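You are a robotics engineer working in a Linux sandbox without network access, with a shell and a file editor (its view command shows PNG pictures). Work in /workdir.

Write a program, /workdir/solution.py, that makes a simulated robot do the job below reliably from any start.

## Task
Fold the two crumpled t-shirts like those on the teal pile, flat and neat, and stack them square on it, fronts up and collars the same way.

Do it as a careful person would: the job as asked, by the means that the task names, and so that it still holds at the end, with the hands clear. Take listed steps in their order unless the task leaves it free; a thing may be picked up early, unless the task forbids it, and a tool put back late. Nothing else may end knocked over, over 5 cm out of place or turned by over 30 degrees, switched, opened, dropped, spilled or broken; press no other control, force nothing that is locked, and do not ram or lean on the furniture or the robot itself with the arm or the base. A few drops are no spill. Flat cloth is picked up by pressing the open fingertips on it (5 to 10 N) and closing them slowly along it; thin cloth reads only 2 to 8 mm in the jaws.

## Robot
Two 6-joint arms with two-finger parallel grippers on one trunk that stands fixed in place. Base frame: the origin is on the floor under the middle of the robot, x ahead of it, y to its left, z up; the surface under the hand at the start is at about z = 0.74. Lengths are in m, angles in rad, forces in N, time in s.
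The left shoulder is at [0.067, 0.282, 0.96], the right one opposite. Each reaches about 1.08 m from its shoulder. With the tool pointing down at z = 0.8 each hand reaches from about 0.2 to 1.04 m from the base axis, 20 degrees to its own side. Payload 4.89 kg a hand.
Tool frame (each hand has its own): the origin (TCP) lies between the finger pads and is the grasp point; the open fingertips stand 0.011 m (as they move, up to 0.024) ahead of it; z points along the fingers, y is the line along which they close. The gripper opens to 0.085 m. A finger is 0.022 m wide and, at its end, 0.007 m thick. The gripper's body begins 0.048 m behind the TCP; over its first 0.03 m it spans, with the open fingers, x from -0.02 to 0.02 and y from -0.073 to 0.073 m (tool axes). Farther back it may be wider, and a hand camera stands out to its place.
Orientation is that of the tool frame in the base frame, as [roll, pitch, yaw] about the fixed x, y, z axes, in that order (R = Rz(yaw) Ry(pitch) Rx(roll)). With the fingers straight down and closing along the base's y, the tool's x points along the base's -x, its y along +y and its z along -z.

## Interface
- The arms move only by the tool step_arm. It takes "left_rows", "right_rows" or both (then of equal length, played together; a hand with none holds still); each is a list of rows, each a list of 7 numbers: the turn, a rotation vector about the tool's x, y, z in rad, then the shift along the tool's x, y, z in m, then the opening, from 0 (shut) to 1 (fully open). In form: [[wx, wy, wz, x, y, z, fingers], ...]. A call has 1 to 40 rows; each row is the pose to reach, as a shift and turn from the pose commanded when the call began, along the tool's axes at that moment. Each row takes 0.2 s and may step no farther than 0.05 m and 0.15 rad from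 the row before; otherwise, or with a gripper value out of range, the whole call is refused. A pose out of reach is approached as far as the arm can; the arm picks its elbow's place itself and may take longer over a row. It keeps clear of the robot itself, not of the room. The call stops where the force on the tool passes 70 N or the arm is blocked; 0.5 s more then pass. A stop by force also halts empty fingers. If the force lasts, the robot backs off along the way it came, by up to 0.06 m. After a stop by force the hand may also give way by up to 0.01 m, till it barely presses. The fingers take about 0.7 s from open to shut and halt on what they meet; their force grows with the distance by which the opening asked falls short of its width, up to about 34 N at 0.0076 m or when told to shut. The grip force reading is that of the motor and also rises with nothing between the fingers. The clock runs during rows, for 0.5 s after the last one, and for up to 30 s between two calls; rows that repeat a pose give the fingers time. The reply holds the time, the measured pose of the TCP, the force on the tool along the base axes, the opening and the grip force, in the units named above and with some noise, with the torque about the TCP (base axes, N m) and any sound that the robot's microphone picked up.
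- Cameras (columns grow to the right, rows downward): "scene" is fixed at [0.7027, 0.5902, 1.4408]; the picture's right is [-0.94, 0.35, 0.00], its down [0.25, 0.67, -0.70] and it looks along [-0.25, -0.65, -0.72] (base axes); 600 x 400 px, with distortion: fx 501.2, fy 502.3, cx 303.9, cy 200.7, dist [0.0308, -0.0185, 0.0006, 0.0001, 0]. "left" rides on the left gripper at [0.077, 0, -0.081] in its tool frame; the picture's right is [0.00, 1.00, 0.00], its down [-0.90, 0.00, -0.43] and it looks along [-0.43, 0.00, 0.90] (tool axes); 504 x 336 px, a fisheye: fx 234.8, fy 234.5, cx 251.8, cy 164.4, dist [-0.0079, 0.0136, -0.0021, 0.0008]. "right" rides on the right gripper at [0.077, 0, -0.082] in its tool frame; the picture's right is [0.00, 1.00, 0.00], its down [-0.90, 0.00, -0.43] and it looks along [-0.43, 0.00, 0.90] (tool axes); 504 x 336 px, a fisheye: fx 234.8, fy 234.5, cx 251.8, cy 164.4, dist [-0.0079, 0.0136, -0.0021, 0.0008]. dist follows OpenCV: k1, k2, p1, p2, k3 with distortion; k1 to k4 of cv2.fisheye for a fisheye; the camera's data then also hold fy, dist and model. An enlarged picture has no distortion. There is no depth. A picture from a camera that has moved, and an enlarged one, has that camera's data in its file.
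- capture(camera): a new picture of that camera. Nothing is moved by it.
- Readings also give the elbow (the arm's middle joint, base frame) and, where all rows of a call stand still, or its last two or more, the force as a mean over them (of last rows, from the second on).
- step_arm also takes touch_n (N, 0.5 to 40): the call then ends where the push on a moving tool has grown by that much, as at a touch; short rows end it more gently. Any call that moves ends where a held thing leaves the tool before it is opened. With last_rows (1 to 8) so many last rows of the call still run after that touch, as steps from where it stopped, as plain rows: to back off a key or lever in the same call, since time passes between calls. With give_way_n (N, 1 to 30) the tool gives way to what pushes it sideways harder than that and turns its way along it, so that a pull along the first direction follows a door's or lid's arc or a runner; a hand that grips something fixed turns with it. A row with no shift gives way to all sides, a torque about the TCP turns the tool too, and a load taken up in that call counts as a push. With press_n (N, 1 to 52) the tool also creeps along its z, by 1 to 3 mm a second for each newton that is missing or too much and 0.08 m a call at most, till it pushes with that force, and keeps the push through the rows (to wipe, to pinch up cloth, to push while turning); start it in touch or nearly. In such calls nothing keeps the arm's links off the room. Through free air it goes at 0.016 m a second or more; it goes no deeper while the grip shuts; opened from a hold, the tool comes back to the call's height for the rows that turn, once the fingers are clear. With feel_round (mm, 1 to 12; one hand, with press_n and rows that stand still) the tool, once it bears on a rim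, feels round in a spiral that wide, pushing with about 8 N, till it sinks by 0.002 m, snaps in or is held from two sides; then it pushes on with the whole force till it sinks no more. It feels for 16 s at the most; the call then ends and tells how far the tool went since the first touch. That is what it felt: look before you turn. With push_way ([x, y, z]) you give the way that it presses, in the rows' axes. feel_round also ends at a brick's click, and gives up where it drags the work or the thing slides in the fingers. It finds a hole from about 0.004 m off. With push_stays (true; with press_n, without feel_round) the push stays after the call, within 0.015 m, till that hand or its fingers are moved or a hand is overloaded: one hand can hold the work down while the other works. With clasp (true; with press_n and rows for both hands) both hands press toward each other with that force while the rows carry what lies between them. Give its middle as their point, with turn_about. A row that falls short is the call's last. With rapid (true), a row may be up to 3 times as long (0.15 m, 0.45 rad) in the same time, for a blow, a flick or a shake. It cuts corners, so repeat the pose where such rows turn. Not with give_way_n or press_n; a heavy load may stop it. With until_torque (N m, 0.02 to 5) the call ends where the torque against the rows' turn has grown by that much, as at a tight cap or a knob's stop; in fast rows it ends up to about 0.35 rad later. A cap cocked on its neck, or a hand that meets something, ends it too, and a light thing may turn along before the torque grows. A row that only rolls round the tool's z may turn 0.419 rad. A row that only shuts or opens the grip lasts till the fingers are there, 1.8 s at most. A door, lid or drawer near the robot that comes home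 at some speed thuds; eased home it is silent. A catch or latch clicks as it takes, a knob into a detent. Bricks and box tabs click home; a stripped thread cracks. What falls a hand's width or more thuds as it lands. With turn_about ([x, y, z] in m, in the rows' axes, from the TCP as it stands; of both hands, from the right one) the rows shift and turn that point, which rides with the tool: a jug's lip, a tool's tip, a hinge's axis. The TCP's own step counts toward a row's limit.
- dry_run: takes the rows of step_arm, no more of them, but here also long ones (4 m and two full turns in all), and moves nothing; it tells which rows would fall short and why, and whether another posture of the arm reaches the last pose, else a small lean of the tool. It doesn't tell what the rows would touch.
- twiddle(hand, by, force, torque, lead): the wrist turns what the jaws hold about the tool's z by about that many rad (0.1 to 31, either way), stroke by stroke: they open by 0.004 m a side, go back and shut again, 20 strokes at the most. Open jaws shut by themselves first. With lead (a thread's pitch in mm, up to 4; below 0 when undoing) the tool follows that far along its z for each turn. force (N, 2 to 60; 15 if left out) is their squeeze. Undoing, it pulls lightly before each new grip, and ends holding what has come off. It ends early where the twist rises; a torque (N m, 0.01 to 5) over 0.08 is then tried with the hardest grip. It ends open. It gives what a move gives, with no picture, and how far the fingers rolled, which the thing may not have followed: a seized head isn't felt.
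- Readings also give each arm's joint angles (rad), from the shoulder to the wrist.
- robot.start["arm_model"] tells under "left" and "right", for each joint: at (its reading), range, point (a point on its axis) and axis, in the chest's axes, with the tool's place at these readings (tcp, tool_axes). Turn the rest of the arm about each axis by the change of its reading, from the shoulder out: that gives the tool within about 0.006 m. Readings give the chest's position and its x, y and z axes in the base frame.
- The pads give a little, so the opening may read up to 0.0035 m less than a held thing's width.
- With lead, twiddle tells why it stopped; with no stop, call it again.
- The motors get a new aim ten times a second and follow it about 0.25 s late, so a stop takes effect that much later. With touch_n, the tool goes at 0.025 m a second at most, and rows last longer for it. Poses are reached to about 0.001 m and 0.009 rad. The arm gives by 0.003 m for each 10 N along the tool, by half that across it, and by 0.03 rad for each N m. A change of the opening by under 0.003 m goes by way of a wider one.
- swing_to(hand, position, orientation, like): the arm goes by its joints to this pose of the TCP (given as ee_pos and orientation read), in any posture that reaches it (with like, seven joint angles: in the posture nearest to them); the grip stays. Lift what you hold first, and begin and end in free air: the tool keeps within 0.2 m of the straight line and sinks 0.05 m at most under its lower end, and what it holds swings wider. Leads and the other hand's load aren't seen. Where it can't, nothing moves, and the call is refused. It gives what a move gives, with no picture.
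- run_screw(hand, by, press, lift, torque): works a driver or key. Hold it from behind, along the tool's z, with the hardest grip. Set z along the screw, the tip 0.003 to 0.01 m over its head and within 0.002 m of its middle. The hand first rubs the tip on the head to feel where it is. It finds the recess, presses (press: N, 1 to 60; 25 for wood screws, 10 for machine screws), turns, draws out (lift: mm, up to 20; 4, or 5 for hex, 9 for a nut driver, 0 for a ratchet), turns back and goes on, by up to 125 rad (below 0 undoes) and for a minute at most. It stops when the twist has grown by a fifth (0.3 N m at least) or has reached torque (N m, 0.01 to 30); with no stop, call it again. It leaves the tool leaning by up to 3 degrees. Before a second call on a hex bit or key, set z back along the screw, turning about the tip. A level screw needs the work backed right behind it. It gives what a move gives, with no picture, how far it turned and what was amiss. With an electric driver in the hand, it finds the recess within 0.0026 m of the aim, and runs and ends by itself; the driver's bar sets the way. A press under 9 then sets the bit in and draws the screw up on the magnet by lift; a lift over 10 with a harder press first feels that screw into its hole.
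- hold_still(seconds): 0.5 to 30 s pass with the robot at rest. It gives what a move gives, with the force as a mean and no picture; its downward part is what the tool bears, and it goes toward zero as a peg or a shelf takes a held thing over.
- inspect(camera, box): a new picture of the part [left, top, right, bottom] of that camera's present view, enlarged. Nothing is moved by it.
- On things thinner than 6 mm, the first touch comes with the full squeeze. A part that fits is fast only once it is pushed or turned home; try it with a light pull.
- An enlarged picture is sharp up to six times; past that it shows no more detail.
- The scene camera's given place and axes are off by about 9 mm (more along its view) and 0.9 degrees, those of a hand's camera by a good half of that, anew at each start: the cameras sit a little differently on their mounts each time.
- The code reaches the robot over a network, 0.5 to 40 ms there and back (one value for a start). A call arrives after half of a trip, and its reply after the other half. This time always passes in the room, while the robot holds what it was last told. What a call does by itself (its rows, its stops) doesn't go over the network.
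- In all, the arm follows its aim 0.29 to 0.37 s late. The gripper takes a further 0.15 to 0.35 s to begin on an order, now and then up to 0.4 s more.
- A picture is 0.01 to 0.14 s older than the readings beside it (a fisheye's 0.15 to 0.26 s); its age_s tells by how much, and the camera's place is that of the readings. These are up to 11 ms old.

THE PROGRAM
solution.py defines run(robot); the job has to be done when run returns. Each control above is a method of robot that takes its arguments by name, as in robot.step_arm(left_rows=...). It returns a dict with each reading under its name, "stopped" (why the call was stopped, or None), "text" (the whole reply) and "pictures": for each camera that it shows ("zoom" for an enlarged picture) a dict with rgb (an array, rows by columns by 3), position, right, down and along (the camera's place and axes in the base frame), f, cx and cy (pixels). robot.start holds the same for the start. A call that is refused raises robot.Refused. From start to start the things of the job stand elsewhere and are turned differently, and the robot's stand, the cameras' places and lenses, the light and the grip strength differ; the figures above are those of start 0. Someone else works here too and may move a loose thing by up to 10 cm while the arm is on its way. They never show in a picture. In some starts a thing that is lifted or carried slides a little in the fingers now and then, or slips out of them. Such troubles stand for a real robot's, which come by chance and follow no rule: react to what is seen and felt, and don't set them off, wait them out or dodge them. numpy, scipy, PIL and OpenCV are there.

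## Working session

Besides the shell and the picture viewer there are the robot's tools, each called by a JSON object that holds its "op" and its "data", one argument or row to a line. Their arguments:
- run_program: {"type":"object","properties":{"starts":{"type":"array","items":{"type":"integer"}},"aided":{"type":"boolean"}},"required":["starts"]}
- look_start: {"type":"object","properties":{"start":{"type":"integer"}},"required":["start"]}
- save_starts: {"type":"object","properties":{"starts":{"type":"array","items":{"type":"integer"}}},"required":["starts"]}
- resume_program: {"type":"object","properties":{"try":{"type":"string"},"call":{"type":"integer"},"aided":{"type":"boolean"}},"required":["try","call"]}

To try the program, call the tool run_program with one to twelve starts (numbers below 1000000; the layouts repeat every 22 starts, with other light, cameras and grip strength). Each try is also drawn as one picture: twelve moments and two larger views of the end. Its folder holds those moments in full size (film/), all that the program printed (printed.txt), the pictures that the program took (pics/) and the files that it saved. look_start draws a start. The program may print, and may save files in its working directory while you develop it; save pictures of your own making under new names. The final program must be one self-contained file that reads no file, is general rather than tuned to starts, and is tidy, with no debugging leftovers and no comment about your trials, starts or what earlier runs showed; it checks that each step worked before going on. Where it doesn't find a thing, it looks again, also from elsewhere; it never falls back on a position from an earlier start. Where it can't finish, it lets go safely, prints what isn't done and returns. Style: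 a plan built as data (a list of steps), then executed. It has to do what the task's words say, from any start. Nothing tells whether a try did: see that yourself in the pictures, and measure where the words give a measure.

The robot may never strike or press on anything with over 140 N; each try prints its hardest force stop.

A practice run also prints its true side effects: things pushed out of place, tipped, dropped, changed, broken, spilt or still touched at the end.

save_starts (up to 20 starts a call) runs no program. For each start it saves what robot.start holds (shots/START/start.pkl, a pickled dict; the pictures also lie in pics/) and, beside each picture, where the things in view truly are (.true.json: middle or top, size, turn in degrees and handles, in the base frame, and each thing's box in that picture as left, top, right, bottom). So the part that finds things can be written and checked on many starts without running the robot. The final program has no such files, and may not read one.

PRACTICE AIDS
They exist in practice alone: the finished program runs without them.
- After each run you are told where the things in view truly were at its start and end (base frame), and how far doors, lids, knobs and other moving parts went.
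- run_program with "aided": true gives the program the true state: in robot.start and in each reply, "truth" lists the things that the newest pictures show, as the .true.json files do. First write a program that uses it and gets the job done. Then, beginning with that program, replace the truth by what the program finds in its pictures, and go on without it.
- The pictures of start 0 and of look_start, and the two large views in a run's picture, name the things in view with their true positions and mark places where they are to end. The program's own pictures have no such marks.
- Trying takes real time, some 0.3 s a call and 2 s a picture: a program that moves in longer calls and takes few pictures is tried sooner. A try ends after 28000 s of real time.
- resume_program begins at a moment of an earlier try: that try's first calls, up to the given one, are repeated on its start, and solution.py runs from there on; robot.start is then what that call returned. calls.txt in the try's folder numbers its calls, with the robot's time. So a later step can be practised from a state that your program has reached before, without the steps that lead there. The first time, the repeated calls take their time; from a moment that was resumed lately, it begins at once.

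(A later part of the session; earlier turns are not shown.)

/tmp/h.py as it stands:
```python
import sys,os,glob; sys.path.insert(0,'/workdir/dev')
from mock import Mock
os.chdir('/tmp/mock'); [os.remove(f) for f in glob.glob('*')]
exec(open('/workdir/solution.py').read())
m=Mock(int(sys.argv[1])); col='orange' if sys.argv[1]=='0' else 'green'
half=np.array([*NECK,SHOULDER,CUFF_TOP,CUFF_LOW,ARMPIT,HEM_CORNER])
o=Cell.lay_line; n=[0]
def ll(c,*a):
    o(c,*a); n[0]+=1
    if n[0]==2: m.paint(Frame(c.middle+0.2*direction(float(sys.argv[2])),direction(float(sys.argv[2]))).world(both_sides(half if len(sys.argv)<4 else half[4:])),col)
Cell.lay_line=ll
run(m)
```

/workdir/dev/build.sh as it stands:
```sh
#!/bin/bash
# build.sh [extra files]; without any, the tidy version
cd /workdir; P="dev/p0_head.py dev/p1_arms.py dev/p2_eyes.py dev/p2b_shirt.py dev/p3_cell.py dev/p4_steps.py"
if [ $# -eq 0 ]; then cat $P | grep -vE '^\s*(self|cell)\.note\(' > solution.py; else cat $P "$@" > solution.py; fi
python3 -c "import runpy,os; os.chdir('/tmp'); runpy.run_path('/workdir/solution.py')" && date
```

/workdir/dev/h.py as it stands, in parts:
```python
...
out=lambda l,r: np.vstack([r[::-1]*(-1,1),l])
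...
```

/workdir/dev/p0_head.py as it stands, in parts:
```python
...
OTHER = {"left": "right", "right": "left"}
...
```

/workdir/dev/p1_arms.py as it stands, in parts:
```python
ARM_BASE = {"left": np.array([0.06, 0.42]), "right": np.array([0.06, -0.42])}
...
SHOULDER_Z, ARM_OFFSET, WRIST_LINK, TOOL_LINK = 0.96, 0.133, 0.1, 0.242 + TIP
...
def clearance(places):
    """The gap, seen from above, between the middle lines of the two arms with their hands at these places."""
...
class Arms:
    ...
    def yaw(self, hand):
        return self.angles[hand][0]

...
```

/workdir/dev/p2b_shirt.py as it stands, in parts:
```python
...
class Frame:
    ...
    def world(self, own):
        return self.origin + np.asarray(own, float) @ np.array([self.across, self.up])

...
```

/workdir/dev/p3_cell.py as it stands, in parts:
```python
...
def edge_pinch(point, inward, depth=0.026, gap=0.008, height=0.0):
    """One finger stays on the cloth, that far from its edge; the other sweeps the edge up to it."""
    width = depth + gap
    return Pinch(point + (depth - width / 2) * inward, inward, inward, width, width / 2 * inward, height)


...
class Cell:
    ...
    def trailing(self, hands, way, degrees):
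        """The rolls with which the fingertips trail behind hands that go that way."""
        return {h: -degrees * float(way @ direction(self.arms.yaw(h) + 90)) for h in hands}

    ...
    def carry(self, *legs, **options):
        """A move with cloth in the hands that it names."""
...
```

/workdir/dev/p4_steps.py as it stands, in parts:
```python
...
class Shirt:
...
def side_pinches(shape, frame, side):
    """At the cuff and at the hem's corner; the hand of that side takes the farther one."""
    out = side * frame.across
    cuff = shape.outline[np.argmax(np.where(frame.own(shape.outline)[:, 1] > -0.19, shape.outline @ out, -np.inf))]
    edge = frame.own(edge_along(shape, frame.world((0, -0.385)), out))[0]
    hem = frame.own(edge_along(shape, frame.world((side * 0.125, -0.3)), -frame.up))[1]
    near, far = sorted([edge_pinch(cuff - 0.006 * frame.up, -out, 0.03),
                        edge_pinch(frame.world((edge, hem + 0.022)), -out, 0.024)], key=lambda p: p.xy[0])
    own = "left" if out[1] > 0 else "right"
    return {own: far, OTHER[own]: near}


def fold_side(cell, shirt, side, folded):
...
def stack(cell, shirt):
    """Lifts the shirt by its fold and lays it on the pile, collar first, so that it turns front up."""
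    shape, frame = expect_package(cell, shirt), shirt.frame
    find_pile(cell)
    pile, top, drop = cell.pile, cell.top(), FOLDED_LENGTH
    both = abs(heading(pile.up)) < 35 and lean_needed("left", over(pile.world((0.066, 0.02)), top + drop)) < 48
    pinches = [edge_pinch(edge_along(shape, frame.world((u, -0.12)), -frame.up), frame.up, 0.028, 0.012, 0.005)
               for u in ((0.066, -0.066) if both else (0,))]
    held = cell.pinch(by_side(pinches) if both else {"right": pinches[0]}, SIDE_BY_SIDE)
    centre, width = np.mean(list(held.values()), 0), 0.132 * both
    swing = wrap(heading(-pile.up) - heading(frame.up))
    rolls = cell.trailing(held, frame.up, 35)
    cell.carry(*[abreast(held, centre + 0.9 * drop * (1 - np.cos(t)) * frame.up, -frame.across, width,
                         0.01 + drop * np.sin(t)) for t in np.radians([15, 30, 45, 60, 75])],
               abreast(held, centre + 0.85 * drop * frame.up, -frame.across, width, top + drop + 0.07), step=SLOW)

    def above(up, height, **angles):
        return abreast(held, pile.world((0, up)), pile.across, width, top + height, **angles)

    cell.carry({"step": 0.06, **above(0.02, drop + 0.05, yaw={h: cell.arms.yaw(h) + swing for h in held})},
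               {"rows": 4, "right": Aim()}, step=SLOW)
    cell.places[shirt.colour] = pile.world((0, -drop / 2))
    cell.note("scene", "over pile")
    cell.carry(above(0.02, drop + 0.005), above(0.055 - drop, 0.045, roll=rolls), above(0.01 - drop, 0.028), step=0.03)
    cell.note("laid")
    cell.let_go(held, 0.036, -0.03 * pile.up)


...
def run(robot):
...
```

```bash
cd /workdir; python3 - <<'EOF'
s=open('dev/p4_steps.py').read()
s=s.replace('''    rolls = cell.trailing(held, frame.up, 35)
''','''    room = pile.world((0, -drop))[0] - ARM_BASE["right"][0] - 0.23  # for the wrists, before the right arm's base
    rolls = cell.trailing(held, frame.up, np.degrees(np.arcsin(np.clip(room / TOOL_LINK, 0, 0.55))))
''')
open('dev/p4_steps.py','w').write(s)
EOF
dev/build.sh dev/dbg.py; for a in "3 180" "5 0" "9 180" "10 180" "14 0" "14 180" "18 180" "18 0" "13 180"; do echo "== $a"; python3 dev/h.py $a 2>&1 | grep -v "shirt lies" | cut -c1-160 | head -12; grep -E "\] over" /tmp/mock/log.txt | sed 's/ |l .*//; s/array//g; s/  */ /g' | cut -c1-130 | sed -n 3,6p; done
```

```text
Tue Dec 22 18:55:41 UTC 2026
== 3 180
the time is up
not done: lay the first shirt flat; fold one side of the first shirt; fold the other side of the first shirt; fold the first shirt in half; turn the first shirt
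mock time 433
[c37 46s/12] over {'left': (([0.419, 0.143]), ([-90., 0., 0.])), 'right': (([ 0.418, -0.137]), ([90., 0., 0.]))} 
[c45 60s/13] over {'left': (([0.44 , 0.168]), ([-90., 0., 0.])), 'right': (([ 0.438, -0.162]), ([90., 0., 0.]))} 
[c53 74s/13] over {'left': (([0.765, 0.126]), ([-90., 0., 0.])), 'right': (([ 0.765, -0.121]), ([90., 0., 0.]))} 
[c61 88s/14] over {'left': (([0.431, 0.158]), ([-90., 0., 0.])), 'right': (([ 0.43 , -0.152]), ([90., 0., 0.]))} 
== 5 0
   !! t=102 clearance 0.102 {'left': 35, 'right': 0} {'left': [0.51, -0.47, 1.05], 'right': [0.51, -0.6, 1.05]}
   !! t=106 clearance 0.052 {'left': 6, 'right': 0} {'left': [0.27, -0.48, 0.81], 'right': [0.28, -0.61, 0.81]}
   !! t=107 clearance 0.038 {'left': 9, 'right': 0} {'left': [0.23, -0.48, 0.92], 'right': [0.23, -0.61, 0.92]}
setback: the orange shirt is not to be seen
setback: the orange shirt is not to be seen
setback: the orange shirt is not to be seen
setback: the orange shirt is not to be seen
setback: the orange shirt is not to be seen
setback: the orange shirt is not to be seen
setback: the orange shirt is not to be seen
setback: the orange shirt is not to be seen
setback: the orange shirt is not to be seen
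[c37 46s/12] over {'left': (([0.638, 0.223]), ([0., 0., 0.])), 'right': (([0.362, 0.143]), ([0., 0., 0.]))} 
[c43 58s/12] over {'right': (([ 0.638, -0.221]), ([1., 0., 0.])), 'left': (([ 0.366, -0.146]), ([1., 0., 0.]))} 
[c49 69s/13] over {'left': (([0.352, 0.066]), ([-89., 0., 0.])), 'right': (([ 0.353, -0.066]), ([91., 0., 0.]))} 
[c62 94s/13] over {'left': (([0.634, 0.064]), ([-90., 0., 0.])), 'right': (([ 0.633, -0.068]), ([90., 0., 0.]))} 
== 9 180
the time is up
not done: lay the first shirt flat; fold one side of the first shirt; fold the other side of the first shirt; fold the first shirt in half; turn the first shirt
mock time 432
[c37 46s/10] over {'left': (([0.527, 0.14 ]), ([-90., 0., 0.])), 'right': (([ 0.527, -0.14 ]), ([90., 0., 0.]))} 
[c45 60s/11] over {'left': (([0.548, 0.165]), ([-90., 0., 0.])), 'right': (([ 0.545, -0.165]), ([90., 0., 0.]))} 
[c53 74s/12] over {'left': (([0.887, 0.124]), ([-90., 0., 0.])), 'right': (([ 0.887, -0.128]), ([90., 0., 0.]))} 
[c61 88s/12] over {'left': (([0.54 , 0.155]), ([-90., 0., 0.])), 'right': (([ 0.537, -0.155]), ([90., 0., 0.]))} 
== 10 180
the time is up
not done: lay the first shirt flat; fold one side of the first shirt; fold the other side of the first shirt; fold the first shirt in half; turn the first shirt
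mock time 433
[c37 46s/11] over {'left': (([0.408, 0.239]), ([-90., 0., 0.])), 'right': (([ 0.406, -0.041]), ([90., 0., 0.]))} 
[c45 60s/12] over {'left': (([0.428, 0.264]), ([-90., 0., 0.])), 'right': (([ 0.427, -0.066]), ([90., 0., 0.]))} 
[c53 74s/13] over {'left': (([0.763, 0.222]), ([-90., 0., 0.])), 'right': (([ 0.758, -0.027]), ([90., 0., 0.]))} 
[c61 88s/14] over {'left': (([0.42 , 0.253]), ([-90., 0., 0.])), 'right': (([ 0.419, -0.057]), ([90., 0., 0.]))} 
== 14 0
setback: the orange shirt is not to be seen
setback: the orange shirt is not to be seen
setback: the orange shirt is not to be seen
setback: the orange shirt is not to be seen
setback: the orange shirt is not to be seen
setback: the orange shirt is not to be seen
setback: the orange shirt is not to be seen
setback: the orange shirt is not to be seen
setback: the orange shirt is not to be seen
setback: the orange shirt is not to be seen
setback: the orange shirt is not to be seen
setback: the orange shirt is not to be seen
[c39 49s/12] over {'left': (([0.816, 0.221]), ([1., 0., 0.])), 'right': (([0.548, 0.142]), ([1., 0., 0.]))} 
[c45 60s/12] over {'right': (([ 0.822, -0.223]), ([0., 0., 0.])), 'left': (([ 0.551, -0.145]), ([0., 0., 0.]))} 
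[c51 71s/12] over {'left': (([0.538, 0.065]), ([-90., 0., 0.])), 'right': (([ 0.539, -0.067]), ([90., 0., 0.]))} 
[c64 96s/13] over {'right': (([0.811, 0.001]), ([91., 0., 0.]))} 
== 14 180
the time is up
not done: lay the first shirt flat; fold one side of the first shirt; fold the other side of the first shirt; fold the first shirt in half; turn the first shirt
mock time 435
[c37 47s/12] over {'left': (([0.585, 0.135]), ([-89., 0., 0.])), 'right': (([ 0.587, -0.145]), ([91., 0., 0.]))} 
[c45 61s/13] over {'left': (([0.604, 0.16 ]), ([-89., 0., 0.])), 'right': (([ 0.607, -0.17 ]), ([91., 0., 0.]))} 
[c53 75s/14] over {'left': (([0.945, 0.124]), ([-89., 20., 0.])), 'right': (([ 0.949, -0.126]), ([91., 25., 0.]))} 
[c61 89s/15] over {'left': (([0.595, 0.15 ]), ([-89., 0., 0.])), 'right': (([ 0.599, -0.16 ]), ([91., 0., 0.]))} 
== 18 180
the time is up
not done: lay the first shirt flat; fold one side of the first shirt; fold the other side of the first shirt; fold the first shirt in half; turn the first shirt
mock time 431
[c37 46s/11] over {'left': (([0.587, 0.235]), ([-90., 0., 0.])), 'right': (([ 0.586, -0.045]), ([90., 0., 0.]))} 
[c45 60s/12] over {'left': (([0.608, 0.26 ]), ([-90., 0., 0.])), 'right': (([ 0.607, -0.07 ]), ([90., 0., 0.]))} 
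[c53 74s/13] over {'left': (([0.934, 0.217]), ([-90., 0., 0.])), 'right': (([ 0.934, -0.027]), ([90., 35., 0.]))} 
[c61 89s/13] over {'left': (([0.6 , 0.25]), ([-90., 0., 0.])), 'right': (([ 0.599, -0.06 ]), ([90., 0., 0.]))} 
== 18 0
   !! t=200 clearance 0.129 {'left': 41, 'right': 0} {'left': [0.8, -0.27, 1.08], 'right': [0.8, -0.41, 1.08]}
   !! t=205 clearance 0.125 {'left': 33, 'right': 33} {'left': [0.52, -0.29, 0.94], 'right': [0.53, -0.42, 0.94]}
done
mock time 209
[c39 48s/12] over {'left': (([0.81 , 0.311]), ([0., 0., 0.])), 'right': (([0.548, 0.235]), ([0., 0., 0.]))} 
[c45 59s/13] over {'right': (([ 0.812, -0.123]), ([0., 0., 0.])), 'left': (([ 0.548, -0.048]), ([0., 0., 0.]))} 
[c51 70s/13] over {'left': (([0.534, 0.16 ]), ([-90., 0., 0.])), 'right': (([0.537, 0.028]), ([90., 0., 0.]))} 
[c64 95s/14] over {'left': (([0.802, 0.161]), ([-90., 0., 0.])), 'right': (([0.801, 0.029]), ([90., 0., 0.]))} 
== 13 180
the time is up
not done: lay the first shirt flat; fold one side of the first shirt; fold the other side of the first shirt; fold the first shirt in half; turn the first shirt
mock time 439
[c37 46s/11] over {'left': (([0.481, 0.323]), ([-90., 0., 0.])), 'right': (([0.482, 0.043]), ([90., 0., 0.]))} 
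[c45 61s/12] over {'left': (([0.501, 0.348]), ([-90., 0., 0.])), 'right': (([0.5 , 0.018]), ([90., 0., 0.]))} 
[c53 75s/13] over {'left': (([0.84 , 0.311]), ([-90., 0., 0.])), 'right': (([0.843, 0.059]), ([90., 5., 0.]))} 
[c61 89s/14] over {'left': (([0.493, 0.338]), ([-90., 0., 0.])), 'right': (([0.493, 0.028]), ([90., 0., 0.]))} 
```

```bash
cd /workdir; python3 - <<'EOF'
s=open('dev/p4_steps.py').read()
s=s.replace('''the hand of that side takes the farther one."""''','''the hand of that side takes the cuff."""''')
s=s.replace('''    near, far = sorted([edge_pinch(cuff - 0.006 * frame.up, -out, 0.03),
                        edge_pinch(frame.world((edge, hem + 0.022)), -out, 0.024)], key=lambda p: p.xy[0])
    own = "left" if out[1] > 0 else "right"
    return {own: far, OTHER[own]: near}
''','''    own = "left" if out[1] > 0 else "right"
    return {own: edge_pinch(cuff - 0.006 * frame.up, -out, 0.03),
            OTHER[own]: edge_pinch(frame.world((edge, hem + 0.022)), -out, 0.024)}
''')
s=s.replace('''    cell.carry({"step": 0.06, **above(0.02, drop + 0.05, yaw={h: cell.arms.yaw(h) + swing for h in held})},
''','''    crowded = both and clearance({h: aim.p for h, aim in above(-drop, 0).items()}) < 0.118
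    cell.carry({"step": 0.06, **above(0.02, drop + 0.05, yaw={h: cell.arms.yaw(h) + swing for h in held},
                                      pitch=dict.fromkeys(held, 22 * crowded))},
''')
open('dev/p4_steps.py','w').write(s)
s=open('dev/h.py').read()
s=s.replace("run(m);","""_pl=make_plan
def make_plan(): return _pl()[:9]
run(m);""")
open('dev/h.py','w').write(s)
EOF
dev/build.sh dev/dbg.py; for a in "3 180" "5 180" "9 180" "10 180" "14 180" "18 180" "13 180" "13 0" "10 0"; do echo "== $a"; python3 dev/h.py $a 2>&1 | grep -v "shirt lies" | cut -c1-160 | head -8; grep -E "\] over" /tmp/mock/log.txt | sed 's/ |l .*//; s/array//g; s/  */ /g' | cut -c1-130 | sed -n 3,5p; done
```

```text
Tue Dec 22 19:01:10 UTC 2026
== 3 180
   !! t=90 clearance 0.117 {'left': 22, 'right': 22} {'left': [0.51, -0.37, 1.05], 'right': [0.51, -0.51, 1.05]}
   !! t=93 clearance 0.075 {'left': 22, 'right': 22} {'left': [0.28, -0.37, 0.81], 'right': [0.28, -0.5, 0.81]}
   !! t=95 clearance 0.053 {'left': 22, 'right': 22} {'left': [0.23, -0.37, 0.92], 'right': [0.23, -0.5, 0.92]}
done
mock time 98
[c37 46s/12] over {'right': (([ 0.488, -0.215]), ([-0., 0., 0.])), 'left': (([ 0.752, -0.139]), ([-0., 0., 0.]))} 
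[c43 57s/12] over {'left': (([0.49 , 0.219]), ([-0., 0., 0.])), 'right': (([0.754, 0.141]), ([-0., 0., 0.]))} 
[c49 68s/12] over {'left': (([0.764, 0.068]), ([-90., 0., 0.])), 'right': (([ 0.763, -0.064]), ([90., 0., 0.]))} 
== 5 180
   !! t=91 clearance 0.102 {'left': 36, 'right': 22} {'left': [0.51, -0.47, 1.05], 'right': [0.51, -0.6, 1.05]}
   !! t=94 clearance 0.052 {'left': 22, 'right': 22} {'left': [0.27, -0.48, 0.81], 'right': [0.28, -0.61, 0.81]}
   !! t=96 clearance 0.038 {'left': 22, 'right': 22} {'left': [0.23, -0.48, 0.92], 'right': [0.23, -0.61, 0.92]}
done
mock time 100
[c37 46s/10] over {'right': (([ 0.478, -0.233]), ([-0., 0., 0.])), 'left': (([ 0.753, -0.151]), ([-0., 0., 0.]))} 
[c43 57s/10] over {'left': (([0.476, 0.225]), ([0., 0., 0.])), 'right': (([0.747, 0.147]), ([0., 0., 0.]))} 
[c49 68s/11] over {'left': (([0.766, 0.063]), ([-90., 0., 0.])), 'right': (([ 0.766, -0.069]), ([90., 0., 0.]))} 
== 9 180
   !! t=51 clearance 0.163 {'left': 41, 'right': 30} {'left': [0.87, -0.05, 0.76], 'right': [0.6, 0.03, 0.76]}
   !! t=53 clearance 0.154 {'left': 41, 'right': 30} {'left': [0.87, -0.02, 0.87], 'right': [0.6, 0.06, 0.87]}
   !! t=62 clearance 0.170 {'left': 30, 'right': 41} {'left': [0.61, -0.02, 0.76], 'right': [0.88, 0.05, 0.76]}
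   !! t=64 clearance 0.161 {'left': 30, 'right': 41} {'left': [0.61, -0.05, 0.87], 'right': [0.88, 0.02, 0.87]}
done
mock time 100
[c37 46s/11] over {'right': (([ 0.6 , -0.225]), ([-0., 0., 0.])), 'left': (([ 0.873, -0.148]), ([-0., 30., 0.]))} 
[c43 57s/11] over {'left': (([0.61 , 0.233]), ([-1., 0., 0.])), 'right': (([0.88 , 0.154]), ([-1., 30., 0.]))} 
[c49 68s/11] over {'left': (([0.886, 0.065]), ([-90., 0., 0.])), 'right': (([ 0.887, -0.067]), ([90., 0., 0.]))} 
== 10 180
done
mock time 98
[c37 46s/10] over {'right': (([ 0.478, -0.123]), ([-1., 0., 0.])), 'left': (([ 0.746, -0.045]), ([-1., 0., 0.]))} 
[c43 57s/11] over {'left': (([0.486, 0.319]), ([-1., 0., 0.])), 'right': (([0.75, 0.24]), ([-1., 20., 0.]))} 
[c49 68s/11] over {'left': (([0.759, 0.162]), ([-90., 0., 0.])), 'right': (([0.759, 0.03 ]), ([90., 0., 0.]))} 
== 14 180
   !! t=47 clearance 0.221 {'left': 45, 'right': 0} {'left': [0.94, -0.15, 0.75], 'right': [0.67, -0.23, 0.74]}
   !! t=58 clearance 0.215 {'left': 0, 'right': 45} {'left': [0.66, 0.22, 0.74], 'right': [0.93, 0.14, 0.75]}
   !! t=63 clearance 0.160 {'left': 30, 'right': 41} {'left': [0.66, -0.02, 0.76], 'right': [0.93, 0.05, 0.76]}
   !! t=65 clearance 0.153 {'left': 30, 'right': 41} {'left': [0.66, -0.05, 0.87], 'right': [0.93, 0.02, 0.87]}
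   !! t=76 clearance 0.132 {'left': 45, 'right': 45} {'left': [0.54, 0.06, 0.77], 'right': [0.54, -0.07, 0.77]}
   !! t=78 clearance 0.132 {'left': 45, 'right': 45} {'left': [0.51, 0.06, 0.88], 'right': [0.51, -0.07, 0.88]}
done
mock time 100
[c37 47s/11] over {'right': (([ 0.666, -0.229]), ([1., 0., 0.])), 'left': (([ 0.936, -0.146]), ([ 1., 25., 0.]))} 
[c43 58s/11] over {'left': (([0.664, 0.219]), ([-0., 0., 0.])), 'right': (([0.934, 0.144]), ([-0., 30., 0.]))} 
[c49 69s/12] over {'left': (([0.946, 0.066]), ([-89., 35., 0.])), 'right': (([ 0.946, -0.066]), ([91., 35., 0.]))} 
== 18 180
the time is up
not done: lay the first shirt flat; fold one side of the first shirt; fold the other side of the first shirt; fold the first shirt in half; turn the first shirt
mock time 431
[c37 46s/11] over {'left': (([0.587, 0.235]), ([-90., 0., 0.])), 'right': (([ 0.586, -0.045]), ([90., 0., 0.]))} 
[c45 60s/11] over {'left': (([0.608, 0.26 ]), ([-90., 0., 0.])), 'right': (([ 0.607, -0.07 ]), ([90., 0., 0.]))} 
[c53 74s/12] over {'left': (([0.934, 0.217]), ([-90., 0., 0.])), 'right': (([ 0.934, -0.027]), ([90., 35., 0.]))} 
== 13 180
the time is up
not done: lay the first shirt flat; fold one side of the first shirt; fold the other side of the first shirt; fold the first shirt in half; turn the first shirt
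mock time 439
[c37 46s/11] over {'left': (([0.481, 0.323]), ([-90., 0., 0.])), 'right': (([0.482, 0.043]), ([90., 0., 0.]))} 
[c45 61s/12] over {'left': (([0.501, 0.348]), ([-90., 0., 0.])), 'right': (([0.5 , 0.018]), ([90., 0., 0.]))} 
[c53 75s/13] over {'left': (([0.84 , 0.311]), ([-90., 0., 0.])), 'right': (([0.843, 0.059]), ([90., 5., 0.]))} 
== 13 0
   !! t=52 clearance 0.112 {'left': 30, 'right': 30} {'left': [0.71, 0.16, 0.76], 'right': [0.44, 0.23, 0.76]}
   !! t=54 clearance 0.124 {'left': 30, 'right': 30} {'left': [0.71, 0.13, 0.87], 'right': [0.44, 0.2, 0.87]}
done
mock time 111
[c37 47s/12] over {'left': (([0.71 , 0.407]), ([0., 0., 0.])), 'right': (([0.442, 0.328]), ([0., 0., 0.]))} 
[c43 58s/12] over {'right': (([ 0.714, -0.041]), ([-0., 0., 0.])), 'left': (([0.443, 0.036]), ([-0., 0., 0.]))} 
[c49 69s/12] over {'left': (([0.43, 0.25]), ([-90., 0., 0.])), 'right': (([0.43 , 0.118]), ([90., 0., 0.]))} 
== 10 0
done
mock time 108
[c37 46s/11] over {'left': (([0.64 , 0.317]), ([-1., 0., 0.])), 'right': (([0.371, 0.243]), ([-1., 0., 0.]))} 
[c43 57s/12] over {'right': (([ 0.632, -0.123]), ([-1., 0., 0.])), 'left': (([ 0.366, -0.043]), ([-1., 0., 0.]))} 
[c49 68s/12] over {'left': (([0.359, 0.166]), ([-91., 0., 0.])), 'right': (([0.357, 0.034]), ([89., 0., 0.]))} 
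```

```bash
cd /workdir; ls; ls dev; wc -l dev/p*.py dev/dbg.py; cat dev/build.sh; cat dev/p0_head.py dev/p1_arms.py
```

```text
dev
m.png
m2.png
m_hand.png
m_scene.png
pics
runs
shots
solution.py
start0
base.py
big.py
build.sh
cal_eval.py
cal_test.py
dbg.py
e1.py
e2.py
e2lib.py
e3.py
e4.py
e5.py
e6.py
e7.py
e8.py
f1.py
f2.py
h.py
lg.py
lib.py
mock.py
mont.py
old
p0_head.py
p1_arms.py
p2_eyes.py
p2b_shirt.py
p3_cell.py
p4_steps.py
sheet.py
st.py
state.py
t_collar.py
t_hem.py
t_table.py
vis.py
   76 dev/p0_head.py
  157 dev/p1_arms.py
  215 dev/p2_eyes.py
  159 dev/p2b_shirt.py
  256 dev/p3_cell.py
  313 dev/p4_steps.py
   59 dev/dbg.py
 1235 total
#!/bin/bash
# build.sh [extra files]; without any, the tidy version
cd /workdir; P="dev/p0_head.py dev/p1_arms.py dev/p2_eyes.py dev/p2b_shirt.py dev/p3_cell.py dev/p4_steps.py"
if [ $# -eq 0 ]; then cat $P | grep -vE '^\s*(self|cell)\.note\(' > solution.py; else cat $P "$@" > solution.py; fi
python3 -c "import runpy,os; os.chdir('/tmp'); runpy.run_path('/workdir/solution.py')" && date
"""Folds two crumpled t-shirts and stacks them on the teal pile.

Each shirt is worked open till it lies flat on its front, folded at both sides and in half, and laid on the pile
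front up. All is seen with the hand cameras, as outlines on the table. Every step begins with a look that checks
the step before; where that one did not hold, the shirt is laid flat anew.
"""
from collections import namedtuple

import cv2
import numpy as np
from scipy.ndimage import map_coordinates
from scipy.optimize import least_squares
from scipy.spatial.transform import Rotation

HANDS = ("left", "right")
SIDE = {"left": 1, "right": -1}
OTHER = {"left": "right", "right": "left"}
TABLE_Z = 0.74
X, Y = np.array([1.0, 0.0]), np.array([0.0, 1.0])


class Setback(Exception):
    """A move did not work; its step can be tried again."""


class Undone(Setback):
    """The shirt does not lie as the steps so far should have left it."""


class OutOfTime(Exception):
    """There is no time for another try."""


def unit(v):
    v = np.asarray(v, float)
    return v / (np.linalg.norm(v) + 1e-12)


def perp(v):
    """v turned a quarter to the left."""
    return np.array([-v[1], v[0]])


def heading(v):
    return float(np.degrees(np.arctan2(v[1], v[0])))


def direction(degrees):
    return np.array([np.cos(np.radians(degrees)), np.sin(np.radians(degrees))])


def wrap(degrees, period=360):
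    return (degrees + period / 2) % period - period / 2


def dist(a, b):
    return float(np.linalg.norm(np.subtract(a, b)))


def over(xy, height):
    """The point that high over the table."""
    return np.array([xy[0], xy[1], TABLE_Z + height])


def turn(axis, degrees):
    return cv2.Rodrigues(unit(axis) * np.radians(degrees))[0]


def polyline(points, spacing=0.006):
    """Evenly spaced points along the line through the given ones."""
    points = np.asarray(points, float)
    run = np.r_[0, np.cumsum(np.linalg.norm(np.diff(points, axis=0), axis=1))]
    at = np.linspace(0, run[-1], max(2, int(round(run[-1] / spacing)) + 1))
    return np.c_[np.interp(at, run, points[:, 0]), np.interp(at, run, points[:, 1])]


ARM_BASE = {"left": np.array([0.06, 0.42]), "right": np.array([0.06, -0.42])}
TIP = 0.024  # places of a hand are those of its shut fingertips, this far ahead of the TCP
SHOULDER_Z, ARM_OFFSET, WRIST_LINK, TOOL_LINK = 0.96, 0.133, 0.1, 0.242 + TIP
ARM_FOLDED, ARM_STRETCHED = 0.175, 0.795  # from the shoulder to the wrist
MOST_LEAN = 42  # degrees; with more the wrist comes near the table
FAST, BRISK, SLOW = 0.135, 0.09, 0.045  # m a row
JAWS = 0.085


def pointing_down(yaw=0.0, pitch=0.0, roll=0.0):
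    """The tool's axes; with yaw 0 the fingers close along y and the camera faces away from the robot."""
    return turn((0, 0, 1), yaw) @ turn((0, 1, 0), -pitch) @ turn((1, 0, 0), roll) @ np.diag([-1.0, 1.0, -1.0])


def arm_plane(hand, xy):
    """Heading (degrees) of the arm that reaches xy, and how far out along it xy lies."""
    d = np.asarray(xy[:2]) - ARM_BASE[hand]
    r = max(np.linalg.norm(d), ARM_OFFSET + 0.01)
    return heading(d) + SIDE[hand] * np.degrees(np.arcsin(ARM_OFFSET / r)), np.sqrt(r * r - ARM_OFFSET ** 2)


def out_of_reach(hand, p, axes):
    """1 for a pose that is too far, -1 for one that is too near, else 0."""
    wrist = p - TOOL_LINK * axes[:, 2]
    way, out = arm_plane(hand, wrist)
    link = WRIST_LINK * unit([-axes[2, 2], axes[:2, 2] @ direction(way)])
    length = np.hypot(out - link[0], wrist[2] - link[1] - SHOULDER_Z)
    return 1 if length > ARM_STRETCHED else -1 if length < ARM_FOLDED or out < ARM_OFFSET else 0


def leaning(hand, p, axes, degrees):
    """The axes with the fingers leant outward, away from the arm's base."""
    return turn((*-perp(direction(arm_plane(hand, p)[0])), 0), degrees) @ axes


def lean_needed(hand, p, axes=pointing_down()):
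    """By how many degrees the fingers have to lean outward (below zero: inward) to reach p."""
    sign = out_of_reach(hand, p, axes)
    low, high = 0.0, 80.0 * sign
    for _ in range(9 * abs(sign)):
        mid = (low + high) / 2
        low, high = (mid, high) if out_of_reach(hand, p, leaning(hand, p, axes, mid)) == sign else (low, mid)
    return high


def reaching(hand, p, axes):
    """The tool's axes nearest to the given ones with which the hand reaches p."""
    return leaning(hand, p, axes, lean_needed(hand, p, axes))


def level_pitch(hand, p, yaw):
    """The pitch that does most of the leaning, for a pitch leaves the two fingertips level."""
    return min(range(-35, 36, 5), key=lambda a: 6 * abs(lean_needed(hand, p, pointing_down(yaw, a))) + abs(a))


def clearance(places):
    """The gap, seen from above, between the middle lines of the two arms with their hands at these places."""
    lines = []
    for hand, xy in places.items():
        way = direction(arm_plane(hand, xy)[0])
        wrist = xy[:2] - WRIST_LINK * way
        lines.append(polyline([xy[:2], wrist, wrist + SIDE[hand] * ARM_OFFSET * perp(way), ARM_BASE[hand]], 0.02))
    return np.linalg.norm(lines[0][:, None] - lines[1], axis=2).min()


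def workable(places):
    """Whether the hands get down to these places on the table."""
    return all(abs(lean_needed(h, over(xy, 0))) <= MOST_LEAN for h, xy in places.items()) and \
        (len(places) < 2 or clearance(places) > 0.118)


def handiest(xy):
    return min(HANDS, key=lambda h: dist(xy, ARM_BASE[h]))


class Aim:
    """Where a hand is to go and how wide it is to open; what is None stays. The tool leans where it must to reach."""

    def __init__(self, p=None, yaw=None, pitch=None, roll=None, width=None):
        self.p, self.angles, self.width = p, (yaw, pitch, roll), width

    def angles_after(self, before):
        return np.array([old if new is None else new for old, new in zip(before, self.angles)], float)


class Arms:
    """Turns aims in the base frame into rows for step_arm."""

    def __init__(self, robot):
        self.robot, self.reading = robot, robot.start
        self.width = {h: self.opening(h) for h in HANDS}
        self.angles = {h: np.array([wrap(heading(self.axes(h)[:2, 1]) - 90), 0, 0]) for h in HANDS}

    def place(self, hand):
        return self.reading[hand + "_ee_pos"] + TIP * self.axes(hand)[:, 2]

    def axes(self, hand):
        return Rotation.from_euler("xyz", self.reading[hand + "_orientation"]).as_matrix()

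    def yaw(self, hand):
        return self.angles[hand][0]

    def opening(self, hand):
        return self.reading[hand + "_opening"]

    def move(self, *legs, step=FAST, hold=0, **options):
        """Runs through the legs, each a dict of aims by hand, with "step" or "rows" if it has its own pace."""
        hands = [h for h in HANDS if any(h in leg for leg in legs)]
        rapid = max(leg.get("step", step) for leg in legs) > SLOW
        tracks = {h: [(self.place(h), self.axes(h), self.width[h])] for h in hands}
        for leg in legs:
            aims, pace = {h: leg.get(h, Aim()) for h in hands}, leg.get("step", step)
            least = [int(dist(tracks[h][-1][0], aim.p) / pace) for h, aim in aims.items() if aim.p is not None]
            for count in range(max([leg.get("rows", 1)] + least), 200):
                pieces = {h: self._piece(h, tracks[h][-1], aim, count) for h, aim in aims.items()}
                if all(self._within(tracks[h][-1:] + pieces[h], pace, 0.42 if rapid else 0.14) for h in hands):
                    break
            for h, aim in aims.items():
                tracks[h] += pieces[h]
                self.angles[h] = aim.angles_after(self.angles[h])
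        tracks = {h: t[1:] + t[-1:] * hold for h, t in tracks.items()}
        for first in range(0, len(tracks[hands[0]]), 40):
            part = {h: t[first:first + 40] for h, t in tracks.items()}
            rows = {h + "_rows": self._rows(h, t) for h, t in part.items()}
            self.reading = self.robot.step_arm(**rows, **options, **({"rapid": True} if rapid else {}))
            self.width.update({h: t[-1][2] for h, t in part.items()})
            if self.reading["stopped"]:
                break
        return self.reading["stopped"]

    def _piece(self, hand, start, aim, count):
        """So many poses from start to the aim."""
        p0, axes0, width0 = start
        p1 = p0 if aim.p is None else np.asarray(aim.p, float)
        width1 = width0 if aim.width is None else aim.width
        angles0, angles1 = self.angles[hand], aim.angles_after(self.angles[hand])

        def plain(share):
            return reaching(hand, p0 + share * (p1 - p0), pointing_down(*(angles0 + share * (angles1 - angles0))))

        off = Rotation.from_matrix(plain(0).T @ axes0).as_rotvec()
        fading = aim.p is not None or aim.angles != (None, None, None)
        return [(p0 + s * (p1 - p0), plain(s) @ Rotation.from_rotvec(off * (1 - s * fading)).as_matrix(),
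                 width0 + s * (width1 - width0)) for s in np.arange(1, count + 1) / count]

    @staticmethod
    def _within(track, shift, angle):
        return all(dist(a[0], b[0]) <= shift + 1e-6 and np.trace(a[1].T @ b[1]) >= 1 + 2 * np.cos(angle)
                   for a, b in zip(track, track[1:]))

    def _rows(self, hand, track):
        tcp, axes0 = self.reading[hand + "_ee_pos"], self.axes(hand)
        return [[*Rotation.from_matrix(axes0.T @ axes).as_rotvec().tolist(),
                 *(axes0.T @ (p - TIP * axes[:, 2] - tcp)).tolist(), float(np.clip(width / JAWS, 0, 1))]
                for p, axes, width in track]
```

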